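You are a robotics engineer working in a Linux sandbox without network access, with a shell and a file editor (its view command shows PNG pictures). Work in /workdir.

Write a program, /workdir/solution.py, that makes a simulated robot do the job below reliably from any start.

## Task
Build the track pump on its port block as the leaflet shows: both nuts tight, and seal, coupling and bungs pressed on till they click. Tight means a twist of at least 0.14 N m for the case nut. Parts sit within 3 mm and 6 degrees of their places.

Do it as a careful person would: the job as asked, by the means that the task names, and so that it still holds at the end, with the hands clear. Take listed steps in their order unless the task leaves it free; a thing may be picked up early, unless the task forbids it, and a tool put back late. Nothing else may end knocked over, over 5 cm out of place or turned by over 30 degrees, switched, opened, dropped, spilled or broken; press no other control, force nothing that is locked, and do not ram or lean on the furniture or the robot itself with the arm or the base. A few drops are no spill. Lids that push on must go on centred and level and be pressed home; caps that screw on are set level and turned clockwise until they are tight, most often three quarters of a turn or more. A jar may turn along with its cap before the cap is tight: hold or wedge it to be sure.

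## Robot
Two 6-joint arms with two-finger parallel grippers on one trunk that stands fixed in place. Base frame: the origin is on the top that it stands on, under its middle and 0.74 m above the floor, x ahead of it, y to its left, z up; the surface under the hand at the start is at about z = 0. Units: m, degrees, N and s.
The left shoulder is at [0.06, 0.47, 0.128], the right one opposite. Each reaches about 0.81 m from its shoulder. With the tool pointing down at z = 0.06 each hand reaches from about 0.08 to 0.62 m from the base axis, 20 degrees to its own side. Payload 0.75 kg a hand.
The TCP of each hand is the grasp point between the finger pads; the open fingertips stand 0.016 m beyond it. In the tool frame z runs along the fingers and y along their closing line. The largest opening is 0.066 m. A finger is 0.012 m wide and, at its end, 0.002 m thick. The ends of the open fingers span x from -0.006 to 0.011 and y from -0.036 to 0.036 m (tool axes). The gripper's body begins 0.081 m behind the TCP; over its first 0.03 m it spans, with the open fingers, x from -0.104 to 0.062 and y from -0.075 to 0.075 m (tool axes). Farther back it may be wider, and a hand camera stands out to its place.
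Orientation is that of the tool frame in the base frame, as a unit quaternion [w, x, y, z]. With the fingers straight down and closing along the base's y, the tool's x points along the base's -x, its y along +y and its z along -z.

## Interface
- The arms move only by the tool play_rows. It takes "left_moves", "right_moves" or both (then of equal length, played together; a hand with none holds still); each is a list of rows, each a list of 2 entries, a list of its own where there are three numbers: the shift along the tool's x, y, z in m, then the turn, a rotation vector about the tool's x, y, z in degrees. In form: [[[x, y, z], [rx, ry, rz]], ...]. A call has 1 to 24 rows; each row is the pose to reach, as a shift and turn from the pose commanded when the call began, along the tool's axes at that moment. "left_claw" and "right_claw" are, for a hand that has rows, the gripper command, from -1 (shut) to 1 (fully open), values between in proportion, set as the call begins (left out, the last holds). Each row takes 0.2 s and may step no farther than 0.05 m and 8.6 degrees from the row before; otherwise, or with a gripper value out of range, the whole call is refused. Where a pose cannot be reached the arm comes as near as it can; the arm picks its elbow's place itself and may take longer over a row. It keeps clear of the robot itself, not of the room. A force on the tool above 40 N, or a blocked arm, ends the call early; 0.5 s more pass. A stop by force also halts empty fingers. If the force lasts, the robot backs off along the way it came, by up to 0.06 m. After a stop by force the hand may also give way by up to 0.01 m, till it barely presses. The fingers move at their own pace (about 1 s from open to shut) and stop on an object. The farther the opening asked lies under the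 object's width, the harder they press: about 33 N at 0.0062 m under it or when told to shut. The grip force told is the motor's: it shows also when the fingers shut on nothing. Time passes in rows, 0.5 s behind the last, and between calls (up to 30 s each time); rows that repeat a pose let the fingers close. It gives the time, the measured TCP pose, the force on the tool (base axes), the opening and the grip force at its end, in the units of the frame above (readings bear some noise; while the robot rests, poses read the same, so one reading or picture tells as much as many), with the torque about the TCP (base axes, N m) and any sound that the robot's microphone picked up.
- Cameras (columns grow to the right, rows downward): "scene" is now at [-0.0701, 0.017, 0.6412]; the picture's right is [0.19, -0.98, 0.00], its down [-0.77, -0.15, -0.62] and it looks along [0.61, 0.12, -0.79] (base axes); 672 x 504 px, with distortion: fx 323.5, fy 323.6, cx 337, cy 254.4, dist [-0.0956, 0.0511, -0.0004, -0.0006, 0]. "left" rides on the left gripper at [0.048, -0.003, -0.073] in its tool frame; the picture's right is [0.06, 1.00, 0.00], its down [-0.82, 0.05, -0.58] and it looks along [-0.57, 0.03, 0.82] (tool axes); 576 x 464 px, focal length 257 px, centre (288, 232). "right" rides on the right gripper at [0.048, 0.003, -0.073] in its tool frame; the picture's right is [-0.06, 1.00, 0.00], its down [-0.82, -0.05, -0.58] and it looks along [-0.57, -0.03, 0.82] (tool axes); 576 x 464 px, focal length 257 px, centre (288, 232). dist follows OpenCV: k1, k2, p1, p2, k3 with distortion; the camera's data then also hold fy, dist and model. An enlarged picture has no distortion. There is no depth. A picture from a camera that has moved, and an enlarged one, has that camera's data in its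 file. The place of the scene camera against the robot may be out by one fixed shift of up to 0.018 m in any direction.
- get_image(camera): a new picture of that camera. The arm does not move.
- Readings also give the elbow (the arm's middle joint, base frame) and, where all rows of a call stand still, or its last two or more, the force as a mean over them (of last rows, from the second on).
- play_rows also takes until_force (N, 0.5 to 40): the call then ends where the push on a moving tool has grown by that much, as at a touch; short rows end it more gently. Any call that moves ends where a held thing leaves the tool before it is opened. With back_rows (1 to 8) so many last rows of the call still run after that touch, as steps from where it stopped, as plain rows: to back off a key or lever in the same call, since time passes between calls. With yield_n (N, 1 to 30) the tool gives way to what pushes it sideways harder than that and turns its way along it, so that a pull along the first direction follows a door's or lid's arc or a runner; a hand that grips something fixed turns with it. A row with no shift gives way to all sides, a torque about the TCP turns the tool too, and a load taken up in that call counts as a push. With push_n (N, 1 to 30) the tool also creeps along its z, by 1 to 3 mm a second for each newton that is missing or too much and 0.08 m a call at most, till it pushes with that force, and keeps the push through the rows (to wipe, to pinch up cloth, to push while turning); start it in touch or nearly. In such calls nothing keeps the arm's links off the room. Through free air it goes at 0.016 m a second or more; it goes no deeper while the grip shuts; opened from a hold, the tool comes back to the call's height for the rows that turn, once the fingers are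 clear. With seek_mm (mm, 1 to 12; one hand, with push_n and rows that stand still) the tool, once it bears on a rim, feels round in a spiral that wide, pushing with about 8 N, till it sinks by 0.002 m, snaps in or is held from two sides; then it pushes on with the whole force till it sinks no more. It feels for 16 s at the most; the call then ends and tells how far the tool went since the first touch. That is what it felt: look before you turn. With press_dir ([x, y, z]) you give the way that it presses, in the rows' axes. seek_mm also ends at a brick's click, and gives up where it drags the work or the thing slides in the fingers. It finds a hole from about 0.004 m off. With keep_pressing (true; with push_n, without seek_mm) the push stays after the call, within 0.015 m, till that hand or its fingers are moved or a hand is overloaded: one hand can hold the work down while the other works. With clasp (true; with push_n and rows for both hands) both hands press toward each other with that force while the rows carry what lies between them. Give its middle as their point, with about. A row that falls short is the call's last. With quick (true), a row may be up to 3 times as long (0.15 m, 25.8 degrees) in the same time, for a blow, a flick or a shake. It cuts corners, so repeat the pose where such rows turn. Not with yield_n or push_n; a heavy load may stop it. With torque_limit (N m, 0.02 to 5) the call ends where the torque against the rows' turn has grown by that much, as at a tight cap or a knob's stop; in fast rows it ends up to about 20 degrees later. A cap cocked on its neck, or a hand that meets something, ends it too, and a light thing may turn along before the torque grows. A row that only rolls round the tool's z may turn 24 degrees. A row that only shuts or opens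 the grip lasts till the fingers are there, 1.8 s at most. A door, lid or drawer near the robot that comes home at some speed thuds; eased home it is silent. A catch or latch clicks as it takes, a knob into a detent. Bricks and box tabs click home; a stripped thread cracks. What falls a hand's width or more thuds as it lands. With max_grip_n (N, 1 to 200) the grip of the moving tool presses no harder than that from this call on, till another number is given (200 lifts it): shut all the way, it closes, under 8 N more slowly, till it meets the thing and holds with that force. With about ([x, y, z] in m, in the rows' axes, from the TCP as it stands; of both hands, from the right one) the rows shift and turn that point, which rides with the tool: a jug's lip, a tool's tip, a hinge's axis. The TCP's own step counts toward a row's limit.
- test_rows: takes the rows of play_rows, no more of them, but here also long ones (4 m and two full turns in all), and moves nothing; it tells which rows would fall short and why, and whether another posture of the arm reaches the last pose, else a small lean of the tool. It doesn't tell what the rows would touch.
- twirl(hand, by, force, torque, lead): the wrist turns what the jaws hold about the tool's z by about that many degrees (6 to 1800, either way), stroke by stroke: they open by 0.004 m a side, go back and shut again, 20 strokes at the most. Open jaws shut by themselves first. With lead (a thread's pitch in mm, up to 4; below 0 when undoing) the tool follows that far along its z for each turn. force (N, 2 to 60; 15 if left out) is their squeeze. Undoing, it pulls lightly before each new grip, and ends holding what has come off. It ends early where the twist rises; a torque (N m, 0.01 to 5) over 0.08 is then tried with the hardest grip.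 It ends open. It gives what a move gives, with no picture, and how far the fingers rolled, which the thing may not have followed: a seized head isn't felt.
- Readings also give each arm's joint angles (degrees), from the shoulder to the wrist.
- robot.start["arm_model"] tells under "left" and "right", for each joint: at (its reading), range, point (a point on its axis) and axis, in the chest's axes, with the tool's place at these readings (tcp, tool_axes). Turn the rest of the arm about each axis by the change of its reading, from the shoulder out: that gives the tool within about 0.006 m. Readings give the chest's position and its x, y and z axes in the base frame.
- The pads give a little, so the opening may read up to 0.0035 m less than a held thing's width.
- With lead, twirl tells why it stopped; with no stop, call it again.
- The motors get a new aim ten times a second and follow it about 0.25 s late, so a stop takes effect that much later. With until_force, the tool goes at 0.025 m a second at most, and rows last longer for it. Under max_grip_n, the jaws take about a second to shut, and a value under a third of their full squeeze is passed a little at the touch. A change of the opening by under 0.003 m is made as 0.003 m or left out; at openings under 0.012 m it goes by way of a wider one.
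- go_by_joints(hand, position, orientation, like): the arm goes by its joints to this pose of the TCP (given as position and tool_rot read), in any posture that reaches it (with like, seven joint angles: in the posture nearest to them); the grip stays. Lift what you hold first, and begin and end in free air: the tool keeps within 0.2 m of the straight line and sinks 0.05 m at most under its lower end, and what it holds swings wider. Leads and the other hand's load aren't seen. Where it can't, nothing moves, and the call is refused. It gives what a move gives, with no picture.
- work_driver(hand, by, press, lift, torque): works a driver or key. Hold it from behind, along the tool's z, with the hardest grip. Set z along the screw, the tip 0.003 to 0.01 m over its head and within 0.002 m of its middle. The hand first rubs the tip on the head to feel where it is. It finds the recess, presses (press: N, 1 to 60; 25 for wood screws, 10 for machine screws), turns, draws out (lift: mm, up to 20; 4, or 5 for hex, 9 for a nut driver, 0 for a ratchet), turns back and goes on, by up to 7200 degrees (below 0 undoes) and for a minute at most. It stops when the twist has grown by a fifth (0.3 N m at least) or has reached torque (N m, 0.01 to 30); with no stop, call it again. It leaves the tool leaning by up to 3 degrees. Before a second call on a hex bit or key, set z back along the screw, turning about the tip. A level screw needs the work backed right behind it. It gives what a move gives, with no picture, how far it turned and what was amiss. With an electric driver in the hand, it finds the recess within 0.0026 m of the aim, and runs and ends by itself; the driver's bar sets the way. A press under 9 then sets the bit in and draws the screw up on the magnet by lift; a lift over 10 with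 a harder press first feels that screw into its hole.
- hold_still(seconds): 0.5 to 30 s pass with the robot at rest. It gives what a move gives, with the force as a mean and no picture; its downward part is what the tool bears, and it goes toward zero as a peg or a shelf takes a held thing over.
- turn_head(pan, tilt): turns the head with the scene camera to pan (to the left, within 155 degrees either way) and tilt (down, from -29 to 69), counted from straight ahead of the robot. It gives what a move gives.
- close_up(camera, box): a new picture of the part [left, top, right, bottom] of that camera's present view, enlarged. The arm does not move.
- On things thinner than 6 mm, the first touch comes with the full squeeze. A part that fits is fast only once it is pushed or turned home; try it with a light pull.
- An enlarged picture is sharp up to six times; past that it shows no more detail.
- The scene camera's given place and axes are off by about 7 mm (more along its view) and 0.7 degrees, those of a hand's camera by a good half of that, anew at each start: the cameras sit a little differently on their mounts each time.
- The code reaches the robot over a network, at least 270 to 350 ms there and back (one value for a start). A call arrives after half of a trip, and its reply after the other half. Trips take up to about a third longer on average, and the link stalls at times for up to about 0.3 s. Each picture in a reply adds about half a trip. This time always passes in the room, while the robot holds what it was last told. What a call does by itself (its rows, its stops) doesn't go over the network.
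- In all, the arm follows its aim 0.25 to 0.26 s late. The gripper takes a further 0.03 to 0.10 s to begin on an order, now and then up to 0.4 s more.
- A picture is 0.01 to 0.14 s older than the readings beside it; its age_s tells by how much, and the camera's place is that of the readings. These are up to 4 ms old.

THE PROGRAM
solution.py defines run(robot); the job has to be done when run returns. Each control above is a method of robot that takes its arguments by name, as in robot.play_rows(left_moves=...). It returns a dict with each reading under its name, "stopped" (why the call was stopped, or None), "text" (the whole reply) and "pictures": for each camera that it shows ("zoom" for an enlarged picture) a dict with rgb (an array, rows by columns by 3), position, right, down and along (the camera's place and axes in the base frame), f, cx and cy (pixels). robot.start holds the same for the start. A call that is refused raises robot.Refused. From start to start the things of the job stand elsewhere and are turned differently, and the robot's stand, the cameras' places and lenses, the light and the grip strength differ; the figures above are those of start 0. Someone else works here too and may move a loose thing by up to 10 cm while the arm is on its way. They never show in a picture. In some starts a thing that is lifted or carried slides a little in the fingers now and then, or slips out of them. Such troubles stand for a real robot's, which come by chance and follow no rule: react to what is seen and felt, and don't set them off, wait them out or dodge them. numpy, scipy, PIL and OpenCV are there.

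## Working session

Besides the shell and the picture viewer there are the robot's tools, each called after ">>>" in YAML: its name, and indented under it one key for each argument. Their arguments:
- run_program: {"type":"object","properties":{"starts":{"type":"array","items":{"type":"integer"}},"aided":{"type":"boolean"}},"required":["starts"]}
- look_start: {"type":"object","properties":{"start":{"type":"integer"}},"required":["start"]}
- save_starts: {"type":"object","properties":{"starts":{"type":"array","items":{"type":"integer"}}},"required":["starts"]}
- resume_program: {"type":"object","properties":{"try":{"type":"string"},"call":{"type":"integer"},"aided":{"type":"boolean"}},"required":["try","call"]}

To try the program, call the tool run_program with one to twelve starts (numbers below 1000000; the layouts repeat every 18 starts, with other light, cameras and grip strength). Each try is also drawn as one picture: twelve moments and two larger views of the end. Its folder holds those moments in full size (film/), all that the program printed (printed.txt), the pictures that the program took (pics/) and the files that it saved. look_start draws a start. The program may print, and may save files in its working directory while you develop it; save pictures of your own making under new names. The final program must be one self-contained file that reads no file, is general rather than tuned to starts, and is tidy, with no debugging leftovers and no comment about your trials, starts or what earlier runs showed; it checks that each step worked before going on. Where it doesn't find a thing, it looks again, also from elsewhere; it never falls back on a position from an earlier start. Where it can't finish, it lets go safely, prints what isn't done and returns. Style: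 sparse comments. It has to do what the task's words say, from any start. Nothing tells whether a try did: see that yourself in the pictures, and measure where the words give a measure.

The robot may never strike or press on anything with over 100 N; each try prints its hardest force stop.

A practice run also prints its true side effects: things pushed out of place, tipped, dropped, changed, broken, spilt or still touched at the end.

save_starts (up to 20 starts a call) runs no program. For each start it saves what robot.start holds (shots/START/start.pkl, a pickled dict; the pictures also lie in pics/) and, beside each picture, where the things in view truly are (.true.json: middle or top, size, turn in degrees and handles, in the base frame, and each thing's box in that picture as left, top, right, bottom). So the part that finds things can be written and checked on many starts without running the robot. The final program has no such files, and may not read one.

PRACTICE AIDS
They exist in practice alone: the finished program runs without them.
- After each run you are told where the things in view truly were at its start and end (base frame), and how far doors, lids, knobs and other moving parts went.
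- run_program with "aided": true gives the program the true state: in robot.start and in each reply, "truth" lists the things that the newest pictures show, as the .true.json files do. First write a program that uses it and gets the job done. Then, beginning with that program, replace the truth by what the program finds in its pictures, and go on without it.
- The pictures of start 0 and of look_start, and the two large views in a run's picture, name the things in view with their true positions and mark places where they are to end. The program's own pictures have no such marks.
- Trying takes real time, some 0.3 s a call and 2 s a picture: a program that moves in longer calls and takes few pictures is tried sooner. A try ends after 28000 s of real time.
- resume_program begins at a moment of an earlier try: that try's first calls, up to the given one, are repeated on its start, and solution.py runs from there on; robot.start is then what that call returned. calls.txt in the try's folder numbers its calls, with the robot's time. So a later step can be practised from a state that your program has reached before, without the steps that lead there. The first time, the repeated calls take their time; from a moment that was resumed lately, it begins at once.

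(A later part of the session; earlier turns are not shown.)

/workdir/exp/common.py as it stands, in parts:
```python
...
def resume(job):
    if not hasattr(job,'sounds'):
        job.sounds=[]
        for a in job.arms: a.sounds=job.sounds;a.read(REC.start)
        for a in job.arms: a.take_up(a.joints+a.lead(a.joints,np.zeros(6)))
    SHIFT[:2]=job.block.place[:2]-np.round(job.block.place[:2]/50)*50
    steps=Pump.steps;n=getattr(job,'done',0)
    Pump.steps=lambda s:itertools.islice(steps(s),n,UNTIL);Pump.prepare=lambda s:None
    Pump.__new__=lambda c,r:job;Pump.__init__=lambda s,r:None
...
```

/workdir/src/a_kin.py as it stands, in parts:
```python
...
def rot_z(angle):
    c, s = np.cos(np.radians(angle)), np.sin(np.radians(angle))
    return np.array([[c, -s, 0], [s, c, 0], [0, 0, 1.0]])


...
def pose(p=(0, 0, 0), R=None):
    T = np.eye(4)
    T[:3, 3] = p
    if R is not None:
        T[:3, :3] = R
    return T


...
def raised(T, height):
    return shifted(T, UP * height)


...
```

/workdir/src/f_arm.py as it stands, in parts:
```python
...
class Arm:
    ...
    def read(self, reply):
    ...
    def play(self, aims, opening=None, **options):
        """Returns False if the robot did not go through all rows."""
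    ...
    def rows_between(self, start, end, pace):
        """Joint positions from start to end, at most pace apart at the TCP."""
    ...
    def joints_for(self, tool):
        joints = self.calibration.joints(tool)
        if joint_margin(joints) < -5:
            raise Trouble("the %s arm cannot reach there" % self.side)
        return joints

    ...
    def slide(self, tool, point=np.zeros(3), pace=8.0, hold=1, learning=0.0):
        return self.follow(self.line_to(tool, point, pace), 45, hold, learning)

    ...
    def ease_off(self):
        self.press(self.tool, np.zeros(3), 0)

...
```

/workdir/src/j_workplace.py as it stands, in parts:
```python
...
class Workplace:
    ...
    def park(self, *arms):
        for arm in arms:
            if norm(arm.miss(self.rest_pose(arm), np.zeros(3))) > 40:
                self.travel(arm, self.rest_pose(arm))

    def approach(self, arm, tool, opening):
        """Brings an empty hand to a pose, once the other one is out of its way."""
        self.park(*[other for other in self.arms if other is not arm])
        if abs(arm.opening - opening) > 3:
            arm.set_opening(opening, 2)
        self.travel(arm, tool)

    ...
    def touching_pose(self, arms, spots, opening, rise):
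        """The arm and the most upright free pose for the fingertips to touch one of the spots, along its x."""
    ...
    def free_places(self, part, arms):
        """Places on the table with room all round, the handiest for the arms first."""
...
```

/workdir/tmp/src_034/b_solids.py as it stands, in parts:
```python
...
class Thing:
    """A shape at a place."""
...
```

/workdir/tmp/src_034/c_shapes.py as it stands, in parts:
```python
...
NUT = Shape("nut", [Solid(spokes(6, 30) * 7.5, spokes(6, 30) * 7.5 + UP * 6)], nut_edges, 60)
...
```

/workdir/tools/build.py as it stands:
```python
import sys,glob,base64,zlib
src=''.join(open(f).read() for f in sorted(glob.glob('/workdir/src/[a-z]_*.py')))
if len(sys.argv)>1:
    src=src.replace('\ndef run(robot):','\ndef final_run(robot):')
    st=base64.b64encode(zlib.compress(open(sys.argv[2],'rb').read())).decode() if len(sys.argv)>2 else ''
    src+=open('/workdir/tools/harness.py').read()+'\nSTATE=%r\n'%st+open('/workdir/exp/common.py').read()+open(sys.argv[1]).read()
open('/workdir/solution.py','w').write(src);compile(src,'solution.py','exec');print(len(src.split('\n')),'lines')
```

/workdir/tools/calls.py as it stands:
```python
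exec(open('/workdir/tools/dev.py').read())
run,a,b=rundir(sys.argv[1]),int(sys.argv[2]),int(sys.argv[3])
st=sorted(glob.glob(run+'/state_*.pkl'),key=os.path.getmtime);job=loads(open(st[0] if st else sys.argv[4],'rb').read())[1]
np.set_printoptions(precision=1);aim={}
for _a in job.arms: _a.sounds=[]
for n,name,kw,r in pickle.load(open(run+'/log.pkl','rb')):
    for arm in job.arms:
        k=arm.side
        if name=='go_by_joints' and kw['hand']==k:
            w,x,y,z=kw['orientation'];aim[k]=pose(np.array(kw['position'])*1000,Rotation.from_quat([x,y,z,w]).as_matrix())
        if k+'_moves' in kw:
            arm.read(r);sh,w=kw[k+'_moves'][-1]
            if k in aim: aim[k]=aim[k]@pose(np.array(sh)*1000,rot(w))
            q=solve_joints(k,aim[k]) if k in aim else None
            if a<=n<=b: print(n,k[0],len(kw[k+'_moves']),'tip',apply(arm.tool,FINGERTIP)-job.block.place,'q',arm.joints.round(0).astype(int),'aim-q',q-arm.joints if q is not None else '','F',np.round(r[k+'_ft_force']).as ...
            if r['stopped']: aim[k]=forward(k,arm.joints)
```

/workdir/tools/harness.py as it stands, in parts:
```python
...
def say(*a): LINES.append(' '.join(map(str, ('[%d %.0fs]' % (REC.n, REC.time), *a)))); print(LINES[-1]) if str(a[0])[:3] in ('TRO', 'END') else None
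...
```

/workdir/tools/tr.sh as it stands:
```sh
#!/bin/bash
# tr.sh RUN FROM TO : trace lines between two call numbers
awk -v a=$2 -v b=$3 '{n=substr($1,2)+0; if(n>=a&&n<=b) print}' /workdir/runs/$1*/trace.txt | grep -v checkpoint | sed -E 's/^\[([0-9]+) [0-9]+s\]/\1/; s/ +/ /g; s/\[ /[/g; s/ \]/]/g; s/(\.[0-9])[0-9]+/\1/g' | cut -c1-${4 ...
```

```bash
cd /workdir && tools/tr.sh 035_start38 840 900 150 | head -20; cat > /tmp/patch.py <<'E'
s=open('/workdir/tools/calls.py').read()
s=s.replace("for n,name,kw,r in pickle.load","for a in job.arms: a.sounds=[]\nfor n,name,kw,r in pickle.load").replace("        for a in job.arms: a.sounds","for a in job.arms: a.sounds")
s=s.replace("np.set_printoptions(precision=1);aim={}\nfor a in job.arms: a.sounds=[]","np.set_printoptions(precision=1);aim={}\nfor _a in job.arms: _a.sounds=[]")
open('/workdir/tools/calls.py','w').write(s)
E
python3 /tmp/patch.py; python3 tools/calls.py 035_start38 858 890 | cut -c1-135
```

```text
842 PICK coupling [351.6 -388.5 -0.0] right lean 15 cost 6.5 48
846 locate coupling 148 0.6 [0.5 -0.4 -0.9] yaw -0.3 true [0.4 -0.1] z[0. 29.] yaw-99 tilt0
849 lower to 7.4 in 0 [-0.8 1.7 -0.5] fz 2.9 w 48.1 
852 in hand 33.3 130 0.6 [-2.0] [-0.5 0.1 0.1] true [0.7 -0.3] z[27. 56.] yaw-99 tilt0 z 25.5
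854 in hand 33.3 131 0.6 [0.0] [0.0 0.0 0.0] true [0.4 -0.4] z[179. 210.] yaw-90 tilt2 z 177.8
855 locate block 70 0.9 [0.2 -0.1 0.0] yaw 0.1 
861 settled in 6 [0. 0.1 -1.7]
863 lower to 151.5 in 2 [-0.2 0.9 -0.5] fz 5.3 w 33.3 
867 lower to 145.0 in 4 [-0.2 0.4 0.2] fz 11.1 w 33.3 
870 touch with right 15
887 ! play_rows None ['heard: snap']
887 lower to 170.0 in 9 [-0.7 -2.8 -0.3] fz 19.8 w 17.5 CLICK
890 locate coupling 145 0.5 [-0.1 -0.3 -0.5] yaw 0.7 true [0.1 0.3] z[141. 171.] yaw-89 tilt2
891 TROUBLE no hand has room there
858 r 3 tip [  0.6   0.6 182.7] q [58 32 50  1 86 20] aim-q [-0.1 -1.4 -0.4 -0.2 -0.3  0.1] F [-4 -7 -5] w 33.3 m 0.02 
859 r 5 tip [  1.4  -0.1 164.1] q [58 32 53  1 83 20] aim-q [-0.1 -1.5 -0.3  0.1 -0.3 -0. ] F [5 9 2] w 33.3 m 0.03 
860 r 3 tip [  1.    0.  182.3] q [58 32 50  1 86 20] aim-q [-0.2 -1.3 -0.7  0.2 -0.1 -0.3] F [-4 -6 -5] w 33.3 m 0.01 
861 r 4 tip [  1.3   0.5 166. ] q [58 32 53  1 83 20] aim-q [-0.1 -1.5 -0.2 -0.1 -0.2 -0. ] F [5 9 2] w 33.3 m -0.02 
862 r 3 tip [  1.2   0.1 161.7] q [58 31 55  1 82 20] aim-q [-0.  -2.4 -0.  -0.1 -0.5 -0. ] F [ 9 14  2] w 33.3 m -0.01 
863 r 3 tip [  1.    1.1 158.7] q [58 31 56  2 80 20] aim-q [-0.1 -1.2 -0.4 -0.3  0.1  0.2] F [ 7 12  5] w 33.3 m 0.01 
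864 r 3 tip [  1.2   1.4 158. ] q [58 31 57  2 80 20] aim-q [-0.1 -1.1  0.2 -0.2 -0.3  0.1] F [6 9 7] w 33.3 m -0.01 
865 r 3 tip [  0.9   0.9 154.5] q [58 31 56  2 81 20] aim-q [-0.1 -0.1 -0.2 -0.   0.1  0.1] F [-5 -6  1] w 33.3 m -0.07 
866 r 2 tip [  0.9   0.9 154.5] q [58 31 56  2 81 20] aim-q [-0.1 -1.   0.8 -0.  -0.5  0.1] F [2 2 5] w 33.3 m 0.01 
867 r 3 tip [  1.    0.7 152.9] q [57 31 57  2 80 20] aim-q [ 0.  -0.3  0.5 -0.   0.3  0.1] F [ 6 10 11] w 33.3 m -0.02 
868 r 4 tip [  0.8   0.5 155. ] q [57 31 56  2 80 20] aim-q [-0.1 -1.4 -0.2 -0.  -0.4 -0. ] F [-6 -8 -9] w 33.3 m 0.00 
869 r 4 tip [  1.2   0.6 156.8] q [57 31 56  2 81 20] aim-q [-0.1 -1.5  0.3 -0.  -0.8 -0. ] F [-3 -5 -4] w 41.2 m -0.02 
870 r 7 tip [  0.9   0.7 199.7] q [57 33 45  2 90 19] aim-q [-0.1 -0.2 -1.3 -0.1  0.5 -0.1] F [ -7 -11  -6] w 41.2 m -0.02 
871 r 2 tip [  0.9   0.9 199.7] q [57 33 45  2 90 19] aim-q [-0.1 -0.2 -1.2 -0.1  0.5 -0.1] F [-4 -6 -3] w 17.3 m -0.01 
872 r 6 tip [ -0.9   6.1 201.5] q [ 54  34  43  13  91 -28] aim-q [-0.1 -0.  -1.5  0.1  0.5 -0.3] F [-3 -6 -2] w 17.3 m 0.02 
873 r 2 tip [  0.9   8.1 199.2] q [ 54  34  43  13  90 -28] aim-q [-0.  -1.6 -0.7 -0.   0.3  0.2] F [10 12  5] w 17.3 m 0.08 
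874 r 3 tip [ -0.3   6.7 187.3] q [ 54  34  45  13  89 -28] aim-q [-0.1 -1.4 -0.8 -0.   0.2  0. ] F [7 9 2] w 17.3 m -0.03 
875 r 3 tip [ -0.4   6.1 204.8] q [ 54  34  42  13  92 -28] aim-q [-0.1 -1.4 -0.5  0.  -0.3  0.1] F [-4 -4 -4] w 17.3 m -0.01 
876 r 4 tip [  0.4   6.1 195.4] q [ 54  34  44  13  90 -28] aim-q [-0.1 -1.4  0.4  0.2 -0.6  0. ] F [6 8 4] w 17.3 m 0.05 
877 r 1 tip [ -0.9   6.2 204.9] q [ 54  34  42  13  91 -28] aim-q [-0.1 -1.4 -0.6  0.  -0.2  0.3] F [-3 -5 -4] w 17.3 m 0.02 
878 r 4 tip [ -0.7   6.8 187.6] q [ 54  34  45  13  89 -28] aim-q [-0.1 -1.4 -0.5 -0.  -0.   0. ] F [ 2  1 -1] w 17.3 m -0.05 
879 r 3 tip [ -0.1   6.  187.4] q [ 54  33  48  13  87 -28] aim-q [-0.1 -2.2  0.3  0.1 -0.6 -0.1] F [10 13  4] w 17.3 m 0.04 
880 r 4 tip [  0.9   4.1 181. ] q [ 54  33  49  12  87 -28] aim-q [-0.1 -0.9 -0.4 -0.   0.1 -0.1] F [2 1 1] w 17.3 m -0.05 
881 r 3 tip [ -0.1   6.2 176.1] q [ 54  33  50  13  85 -29] aim-q [-0.1 -1.1 -0.3  0.  -0.2 -0.3] F [ 7 10  8] w 17.3 m -0.01 
882 r 3 tip [  0.    6.3 176.1] q [ 54  32  51  13  84 -29] aim-q [-0.  -0.9 -0.  -0.1 -0.3 -0.2] F [ 7 10  8] w 17.3 m 0.04 
883 r 3 tip [ -0.    5.8 176. ] q [ 54  33  50  13  85 -29] aim-q [-0.2  0.4 -0.4 -0.3  0.2 -0.2] F [-6 -7  3] w 17.3 m 0.00 
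884 r 2 tip [ -0.2   5.2 175.7] q [ 54  32  51  13  84 -29] aim-q [-0.2  0.1  0.1 -0.9  0.4  0.2] F [ 5  8 14] w 17.3 m 0.04 
885 r 3 tip [ -0.6   4.  174.7] q [ 54  32  51  12  85 -29] aim-q [-0.5  1.5 -0.1 -0.7  0.5 -0.1] F [-4 -4 14] w 17.3 m -0.07 
886 r 2 tip [ -0.8   3.5 174.5] q [ 54  32  52  11  84 -29] aim-q [-0.7  1.2  0.8 -0.6  0.5 -0.2] F [ 4 10 20] w 17.3 m 0.03 
887 r 3 tip [ -0.8   3.5 170.9] q [ 54  32  51  11  85 -29] aim-q [-0.9  2.4  0.4 -0.9  1.1 -0.4] F [-4 -3 20] w 17.5 m -0.06 
888 r 8 tip [ -1.5   3.1 171.9] q [ 54  32  51  11  85 -29] aim-q [-0.1 -1.5 -0.4 -0.  -0.4  0.1] F [-4 -5 -4] w 17.3 m -0.05 
889 r 5 tip [ -0.8   6.9 200.6] q [ 54  34  43  13  91 -28] aim-q [-0.2 -0.1 -1.6  0.   0.7  0.2] F [ -9 -11  -6] w 17.3 m -0.08 
```

```bash
cd /workdir && cat > exp/stop.py <<'E'
UNTIL=15
def experiment(robot,job):
    resume(job)
    arm=job.arms[1]
    place=job.free_places(Thing(NUT,pose([300,-300,0])),[arm])[0][:3,3]
    _,tool=job.touching_pose([arm],[pose(place,rot_z(t)) for t in range(0,360,15)],0,30)
    job.approach(arm,raised(tool,15),0);say('stop test',place)
    arm.play(arm.rows_between(arm.aim,arm.joints_for(raised(tool,-40)),8),until_force=15)
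    arm.ease_off();arm.slide(raised(tool,30));arm.slide(raised(tool,15))
    arm.play(arm.rows_between(arm.aim,arm.joints_for(raised(tool,-70)),8))
    arm.ease_off();arm.slide(raised(tool,30));job.park(arm);say('END')
E
python3 tools/build.py exp/stop.py runs/034_start38/state_15.pkl
```

```text
1968 lines
```

>>> resume_program:
  try: "034_start38"
  call: 840
  aided: true

```text
start 38: the program ran to its end; ended at 1749 s after 15 calls; force stops 1, the hardest at 49 N; side effects: none; picture: runs/036_start38/film.png
truly, at the start (base frame, m): valve plate middle [0.245, 0.17, 0.019], turned -90.0 degrees; cylinder barrel middle [0.359, 0.149, 0.021], turned -86.0 degrees; pump piston middle [0.405, -0.225, 0.021], turned 146.0 degrees; pump piston middle [0.238, -0.099, 0.021], turned 1.0 degrees; pump piston middle [0.366, -0.121, 0.021], turned -123.0 degrees; pump piston middle [0.478, -0.115, 0.021], turned 55.0 degrees; pump piston middle [0.515, -0.063, 0.021], turned -102.0 degrees; pump piston middle [0.409, -0.13, 0.021], turned 130.0 degrees; pump piston middle [0.201, -0.086, 0.021], turned 158.0 degrees; pump shaft middle [0.445, 0.18, 0.077], turned -90.0 degrees; thrust bearing middle [0.257, 0.261, 0.006], turned 20.0 degrees; pump case middle [0.484, 0.349, 0.051], turned 150.0 degrees; shaft seal middle [0.475, 0.013, 0.006], turned -12.0 degrees; drive coupling middle [0.349, -0.398, 0.015], turned -99.0 degrees; case nut middle [0.246, 0.023, 0.003], turned -168.0 degrees; port bung middle [0.178, 0.028, 0.012], turned 64.0 degrees
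truly, at the end (base frame, m): pump shaft middle [0.35, 0.0, 0.086], turned -104.0 degrees; pump case middle [0.35, 0.0, 0.081], turned 89.0 degrees; shaft seal middle [0.35, 0.0, 0.131], turned 4.0 degrees; drive coupling middle [0.349, -0.398, 0.015], turned -99.0 degrees; case nut middle [0.35, -0.054, 0.115], turned 134.0 degrees; port bung middle [0.178, 0.028, 0.012], turned 64.0 degrees; case nut middle [0.35, 0.054, 0.115], turned -128.0 degrees; port bung middle [0.159, -0.105, 0.012], turned 125.0 degrees; spanner middle [0.472, -0.245, 0.018], turned -90.0 degrees
[855 1749s] END
```

```bash
cd /workdir; tools/tr.sh 036_start38 840 900 200; python3 tools/calls.py 036_start38 840 890 runs/034_start38/state_15.pkl | cut -c1-135; python3 - <<'E'
import pickle,numpy as np
L=pickle.load(open('/workdir/runs/036_start38/log.pkl','rb'))
for n,name,kw,r in L:
    print(n,name,r['time'],r['right_position'],r['right_ft_force'],np.round(kw['position'],4) if name=='go_by_joints' else '')
E
```

```text
842 touch with right 0
845 stop test [175. -180. 0.]
846 ! play_rows stopped in row 4 (right hand): the force on the tool changed by as much as was asked; the commanded pose now lies on the row's line, as far along as the tool got []
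851 ! play_rows stopped in row 5 (right hand): the force on the tool passed its limit at 49 N (the readings are from after the stop); the commanded pose is now the measured one []
855 END
843 l 21 tip [ -5.1 460.5 266.6] q [ -4 -13  94   4  99  -1] aim-q [ 0.1 -1.   0.1  0.2  0.2 -0.2] F [6 0 3] w 20.7 m -0.04 
844 r 2 tip [  -7.3 -480.9  268.5] q [ -4 -14  94   4  99   3] aim-q [-0.  -0.5 -0.5  0.1 -0.  -0.2] F [1 0 0] w 0.0 m -0.04 
845 r 16 tip [-178.  -187.9   15.8] q [ 66   2 128   4  50  -2] aim-q [ 0.  -0.3  0.3  0.1 -0.5 -0.3] F [0 0 4] w 0.0 m 0.00 
846 r 8 tip [-178.3 -188.1   -0.1] q [ 66   4 129   4  47  -2] aim-q [-0.1  6.4  1.8  0.2 -7.7  0.1] F [1 1 4] w 0.0 m 0.03 stopped in 
848 r 2 tip [-178.3 -188.     0.1] q [ 66   4 129   4  47  -2] aim-q [-0.  -0.8 -0.5  0.1 -0.  -0.2] F [ 0 -2 -2] w 0.0 m -0.07 
849 r 5 tip [-178.2 -186.8   32.6] q [ 66   0 126   4  54  -1] aim-q [-0.1 -1.  -0.8  0.1  0.2 -0.2] F [-1  0 -4] w 0.0 m -0.01 
850 r 4 tip [-179.  -189.    15.3] q [ 66   2 128   4  50  -2] aim-q [-0.1  0.  -0.2  0.  -0.1  0.3] F [-1  2  4] w 0.0 m 0.06 
851 r 11 tip [-180.1 -187.9   -0.3] q [ 67   5 129   4  47  -2] aim-q [ -0.3  11.5   2.6  -0.1 -14.    0.2] F [0 2 2] w 0.0 m -0.02 sto
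853 r 2 tip [-179.7 -187.1   -0.2] q [ 67   5 129   4  47  -2] aim-q [-0.  -0.8 -0.5  0.2  0.1 -0.2] F [-1 -3 -3] w 0.0 m -0.02 
854 r 5 tip [-178.9 -185.9   32.2] q [ 66   0 126   5  53  -2] aim-q [-0.2 -1.1 -0.8 -0.1  0.4  0.1] F [ 0  1 -5] w 0.0 m -0.06 
855 r 16 tip [  -4.7 -476.3  263.5] q [ -3 -13  94   4  99   4] aim-q [-0.6 -1.  -0.8  0.   0.3 -0.2] F [ 1  0 -3] w 0.0 m 0.02 
841 go_by_joints 1718.1 [0.3454, -0.4756, 0.2849] [-0.8, 0.2, 0.1] [ 0.3521 -0.005   0.2098]
842 go_by_joints 1719.1 [0.3454, -0.4756, 0.2849] [0.4, 0.3, 0.4] [ 0.3453 -0.4755  0.2903]
843 play_rows 1725.0 [0.3454, -0.4755, 0.2851] [-0.4, -0.7, -0.3] 
844 play_rows 1726.6 [0.3454, -0.4755, 0.2852] [0.9, 0.4, -0.4] 
845 play_rows 1730.7 [0.1705, -0.1901, 0.0328] [0.3, 0.2, 3.9] 
846 play_rows 1732.7 [0.1707, -0.1907, 0.0169] [1.3, 1.2, 3.5] 
847 go_by_joints 1733.8 [0.1707, -0.1907, 0.0169] [-1.8, -2.3, -2.9] [ 0.1727 -0.1859  0.0232]
848 play_rows 1735.1 [0.1707, -0.1906, 0.0171] [-0.3, -1.5, -1.9] 
849 play_rows 1736.9 [0.1698, -0.189, 0.0496] [-0.9, 0.2, -4.0] 
850 play_rows 1738.6 [0.1695, -0.1913, 0.0323] [-1.0, 1.5, 3.6] 
851 play_rows 1740.4 [0.169, -0.1903, 0.0168] [0.0, 2.2, 1.9] 
852 go_by_joints 1741.4 [0.1691, -0.1898, 0.0169] [1.4, 1.6, -1.4] [ 0.171  -0.1855  0.0231]
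853 play_rows 1742.7 [0.1694, -0.1896, 0.0169] [-0.7, -2.8, -2.9] 
854 play_rows 1744.7 [0.1692, -0.1881, 0.0492] [-0.1, 0.6, -5.3] 
855 play_rows 1748.9 [0.3481, -0.471, 0.2803] [0.7, -0.2, -3.1] 
```

```bash
cd /workdir && tools/tr.sh 034_start41 930 1030 120 | head -32; python3 tools/calls.py 034_start41 950 968 | cut -c1-135; cat tools/showfits.py
```

```text
932 locate bung 92 0.9 [0.5 0.3 -1.2] yaw 0.0 
935 lower to 13.4 in 0 [0.6 -0.2 0.1] fz 3.7 w 38.4 
938 in hand 22.4 85 0.8 [0.6] [-0.0 0.1 0.5] z 25.3
940 in hand 22.4 84 0.8 [-0.4] [0.0 0.0 -0.2] z 51.5
941 locate block 86 0.9 [-0.2 0.6 -0.0] yaw -0.1 
945 settled in 4 [0.1 0.6 -0.1]
948 lower to 22.5 in 3 [-0.0 -0.4 0.0] fz 16.0 w 22.4 
948 lower to 23.0 in 0 [-0.0 -0.4 -0.4] fz 16.0 w 22.4 
951 touch with left 20
965 lower to 43.0 in 10 [-2.6 0.7 1.4] fz 33.9 w 0.0 
967 TROUBLE the bung is not home
967 touch with left 15
970 locate bung 101 0.7 [-0.6 0.6 -3.6] yaw 0.0 
970 SEAT [287.1 142.9 19.8]
970 touch with left 20
985 lower to 43.0 in 11 [-1.4 2.0 0.2] fz 29.1 w 0.0 
986 ! play_rows None ['heard: snap']
988 locate bung 101 0.7 [-0.6 1.1 0.1] yaw 0.0 
988 PICK bung [423.6 44.9 0.] left lean 30 cost 14.6 38
992 locate bung 90 1.0 [1.1 0.3 -1.2] yaw -0.0 true [0.3 -0.2] z[0. 24.] yaw-152 tilt0
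997 lower to 14.2 in 0 [0.6 -0.3 0.2] fz 3.4 w 38.1 
1000 in hand 22.4 78 1.0 [0.3] [-0.6 0.1 -0.1] true [-0.6 -0.2] z[25. 50.] yaw-151 tilt0 z 23.7
1003 in hand 22.3 78 0.8 [-0.1] [-0.0 0.0 0.0] true [-0.5 0.1] z[52. 77.] yaw43 tilt1 z 51.2
1004 locate block 41 0.8 [0.5 0.7 1.0] yaw -0.3 
1006 settled in 2 [0.3 0.6 -0.0]
1009 lower to 22.5 in 3 [0.1 -0.7 -0.0] fz 13.1 w 22.4 
1009 lower to 23.0 in 0 [0.1 -0.7 -0.5] fz 13.1 w 22.4 
1012 touch with right 20
1025 ! play_rows None ['heard: snap']
1025 lower to 43.0 in 6 [-0.4 -0.9 -0.7] fz 21.9 w 0.0 CLICK
1028 locate bung 81 0.7 [-0.5 0.2 -1.1] yaw -0.0 true [0.4 -0.1] z[19. 44.] yaw44 tilt1
1030 END cpu 152
950 l 4 tip [-53.6  44.3  35.6] q [-64  11 115  23  47 103] aim-q [-0.2 -0.1  0.1  0.2 -0.6 -0.4] F [ 0 -1  1] w 31.5 m 0.05 
951 l 6 tip [-54.9  46.2  70.6] q [-64   7 112  21  53 106] aim-q [-0.1 -1.2 -0.9 -0.1  0.   0.1] F [ 0 -1 -6] w 31.5 m -0.10 
952 l 2 tip [-54.6  45.8  71.9] q [-64   6 112  21  53 106] aim-q [-0.2 -1.1 -0.8  0.   0.1 -0.2] F [ 1 -3 -4] w 0.0 m 0.05 
953 l 24 tip [-52.3  39.7  65.8] q [-56   3 118   5  38 -13] aim-q [-0.2 -0.3  0.2  0.5 -0.4 -0.6] F [0 0 3] w 0.0 m 0.06 
954 l 2 tip [-53.   41.6  66.7] q [-56   3 118   5  40 -13] aim-q [-0.2 -0.7 -0.7  0.3  0.1 -0.4] F [-2  3 -3] w 0.0 m -0.01 
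955 l 4 tip [-52.3  40.6  56.1] q [-56   4 119   6  37 -14] aim-q [-0.2 -0.4  0.5  0.1 -1.  -0.2] F [1 0 4] w 0.0 m 0.06 
956 l 3 tip [-52.9  40.5  50.2] q [-56   4 120   6  34 -14] aim-q [-0.2 -0.3  0.3  0.  -0.7 -0.1] F [ 1 -1  4] w 0.0 m 0.05 
957 l 3 tip [-52.6  39.6  48.5] q [-56   4 121   6  33 -14] aim-q [-0.2  0.7 -0.   0.4 -0.2 -0.3] F [-4  6 13] w 0.0 m 0.06 
958 l 3 tip [-52.6  39.   48.2] q [-56   4 120   6  33 -14] aim-q [-0.2  0.9  0.3  0.1  0.2 -0.2] F [-2  2 15] w 0.0 m -0.04 
959 l 3 tip [-53.6  40.2  47.6] q [-56   4 120   6  34 -14] aim-q [-0.2  1.2  0.7  0.2  0.1 -0.4] F [-2  4 17] w 0.0 m -0.03 
960 l 2 tip [-54.7  40.8  47.2] q [-56   4 120   5  34 -14] aim-q [-0.2  1.6  1.   0.1  0.2 -0.6] F [-1  3 21] w 0.0 m -0.05 
961 l 2 tip [-54.8  40.9  47. ] q [-56   4 120   5  34 -14] aim-q [-0.3  1.9  1.3  0.1  0.6 -0.6] F [-1  2 24] w 0.0 m -0.08 
962 l 2 tip [-54.8  41.1  46.9] q [-56   4 120   5  34 -14] aim-q [-0.3  2.2  1.7 -0.   0.8 -0.6] F [-1  1 25] w 0.0 m -0.05 
963 l 2 tip [-54.9  41.1  46.8] q [-56   4 120   5  34 -14] aim-q [-0.4  2.6  2.   0.   1.2 -0.8] F [ 5 -6 31] w 0.0 m -0.05 
964 l 2 tip [-55.2  41.2  46.3] q [-56   5 120   5  34 -14] aim-q [-0.3  2.9  2.2 -0.3  1.7 -0.3] F [ 4 -5 31] w 0.0 m -0.05 
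965 l 2 tip [-55.2  41.4  46.2] q [-56   5 120   5  34 -14] aim-q [-0.3  3.2  2.6 -0.5  2.  -0.3] F [ 7 -8 34] w 0.0 m 0.01 
966 l 8 tip [-55.   41.3  46.4] q [-56   4 121   4  34 -14] aim-q [-0.3 -0.1  0.   0.5 -0.2 -0.6] F [0 0 8] w 0.0 m -0.05 
967 l 4 tip [-52.9  41.8  65.8] q [-56   3 118   5  38 -13] aim-q [-0.2 -1.4 -0.9  0.2  0.1 -0.3] F [ 1  0 -6] w 0.0 m 0.04 
968 l 2 tip [-52.8  41.8  66.7] q [-56   3 118   5  39 -13] aim-q [-0.2 -1.3 -0.8  0.2 -0.  -0.2] F [ 1  0 -6] w 39.9 m -0.04 
exec(open('/workdir/tools/dev.py').read())
run=rundir(sys.argv[1]);F,view=load_fits(run);names=sys.argv[2].split(',');sc=float(sys.argv[3]);cols=int(sys.argv[4])
F=[f for f in F if any(n==f['shape'].name or n=='*' and f['shape'] is not BLOCK or n==f['tag'].split('_')[0] for n in names)]
if len(sys.argv)>5: F=eval('F[%s]'%sys.argv[5])
ims=[overlay(view(f),[Thing(f['shape'],f['out'])]) for f in F]
sheet([i.resize((int(i.width*sc),int(i.height*sc)),Image.LANCZOS) for i in ims],'/workdir/tmp/m1.png',cols,['%s %s %.2f n%d'%(f['tag'],f['shape'].name,f['support'],f['count']) for f in F])
```

```bash
cd /workdir && python3 tools/showfits.py 035_start38 coupling 1 3 2>&1 | tail -3
```

```text
(no output)
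```

View /workdir/tmp/m1.png

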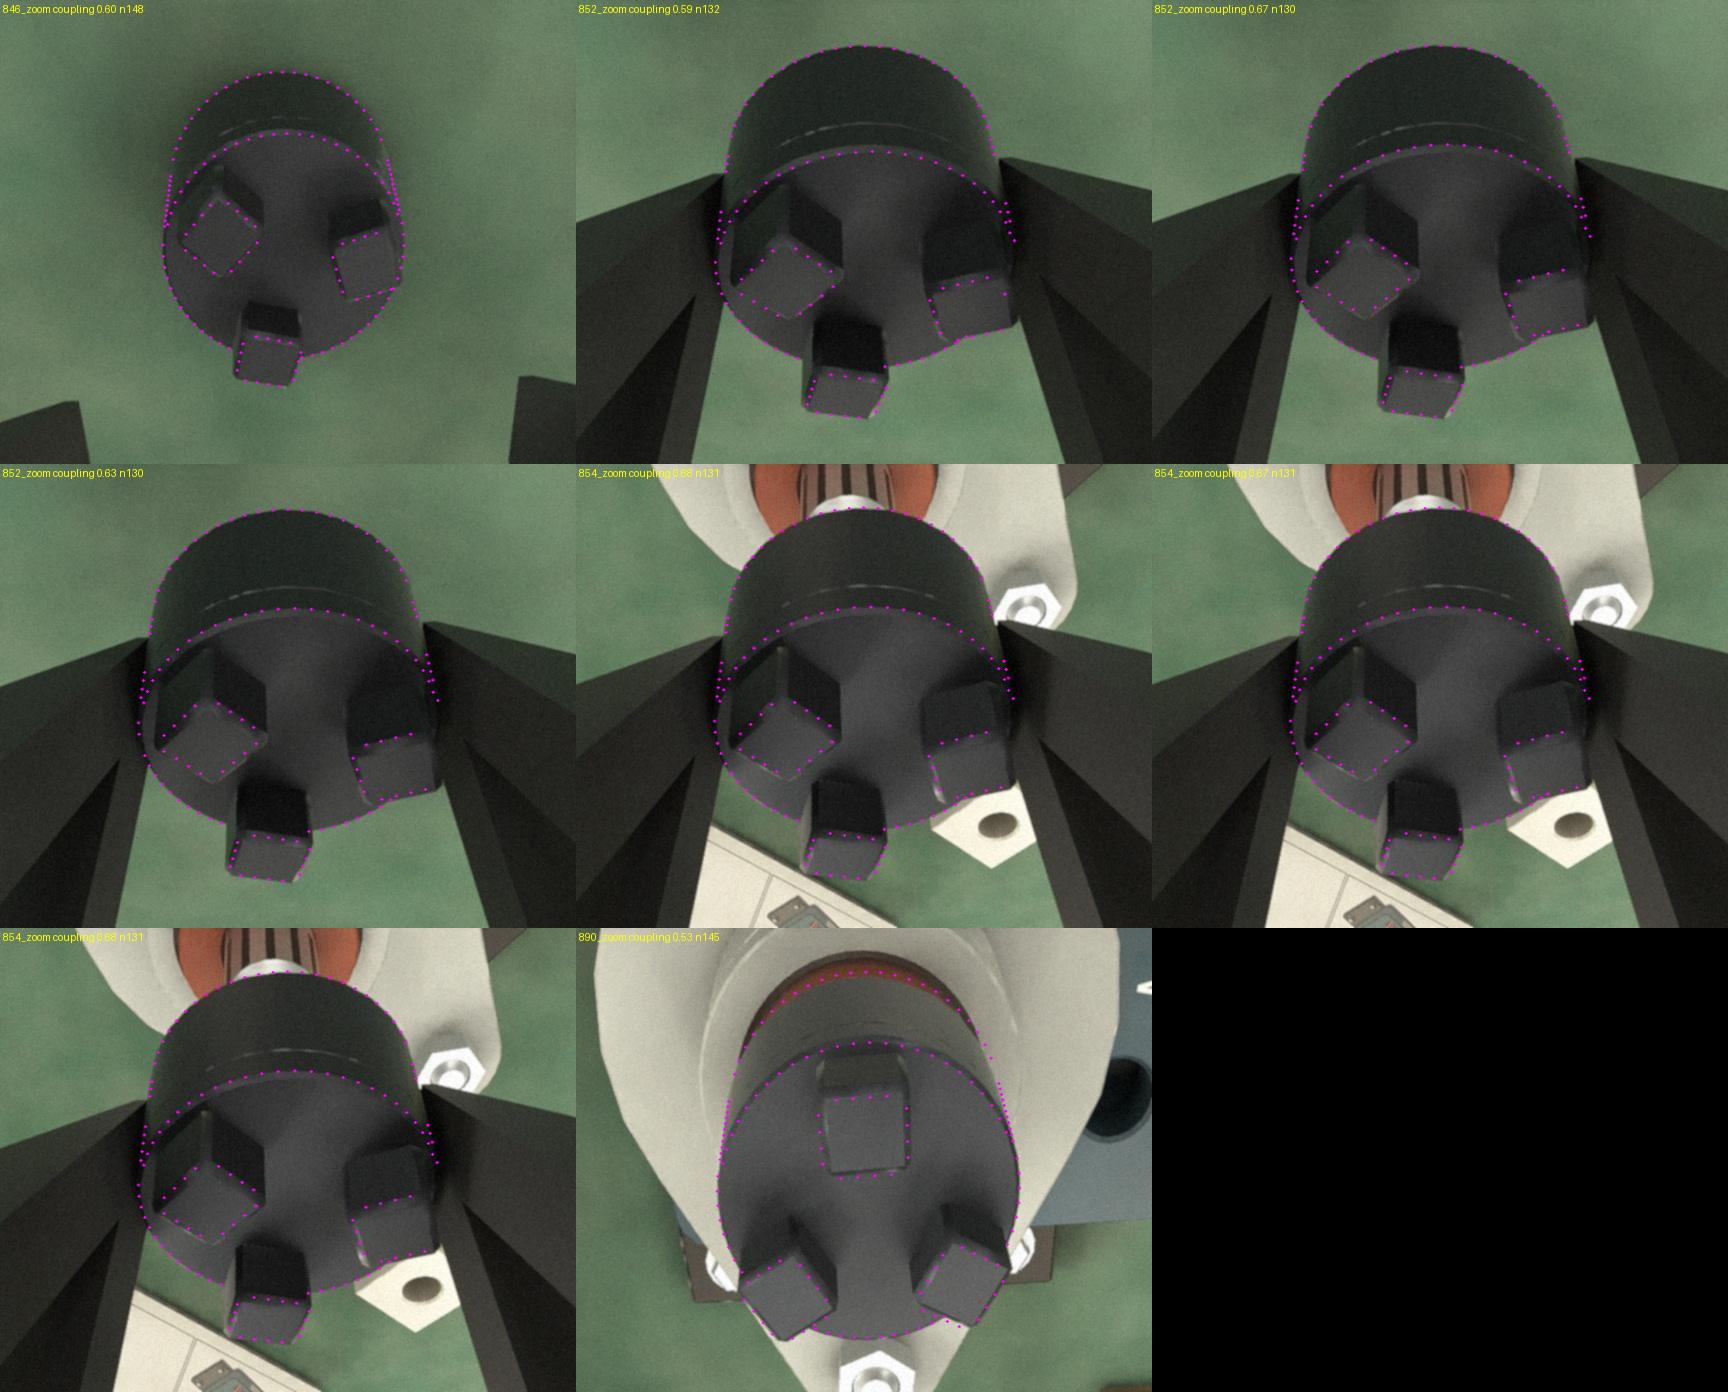

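```bash
cd /workdir && wc -l src/*.py && ls exp tools runs | head -120
```

```text
  153 src/a_kin.py
  155 src/b_solids.py
  131 src/c_shapes.py
  154 src/d_vision.py
   64 src/e_calibration.py
  248 src/f_arm.py
   81 src/g_room.py
  185 src/h_finding.py
  134 src/i_hands.py
  230 src/j_workplace.py
  280 src/k_pump.py
   14 src/z_run.py
 1829 total
exp:
common.py
coup.py
e1.py
e2.py
e3.py
e4.py
full.py
stop.py

runs:
002_start1
003_start1
004_start1
005_start1
006_start1
006_start13
006_start2
006_start4
007_start1
008_start1
009_start1
010_start1
011_start1
012_start1
013_start1
014_start1
015_start1
016_start1
017_start1
018_start1
019_start1
020_start1
021_start1
022_start1
023_start1
024_start1
025_start1
026_start1
027_start1
028_start1
029_start1
030_start18
030_start19
030_start20
030_start21
030_start22
030_start23
030_start24
030_start25
030_start26
030_start27
030_start28
030_start29
031_start20
031_start25
032_start18
032_start20
032_start21
032_start25
033_start18
033_start20
033_start21
033_start25
034_start30
034_start31
034_start32
034_start33
034_start34
034_start35
034_start36
034_start37
034_start38
034_start39
034_start40
034_start41
035_start38
036_start38

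tools:
ba0.py
ba1.py
base0.py
base1.py
build.py
calls.py
coup.py
det0.py
det1.py
det2.py
det3.py
dev.py
dry.py
err0.py
err1.py
err2.py
fric.py
fric0.py
fric1.py
fric2.py
fric3.py
harness.py
kin0.py
mont.py
plan0.py
refit.py
replay.py
showfits.py
showmov.py
tr.sh
vis0.py
```

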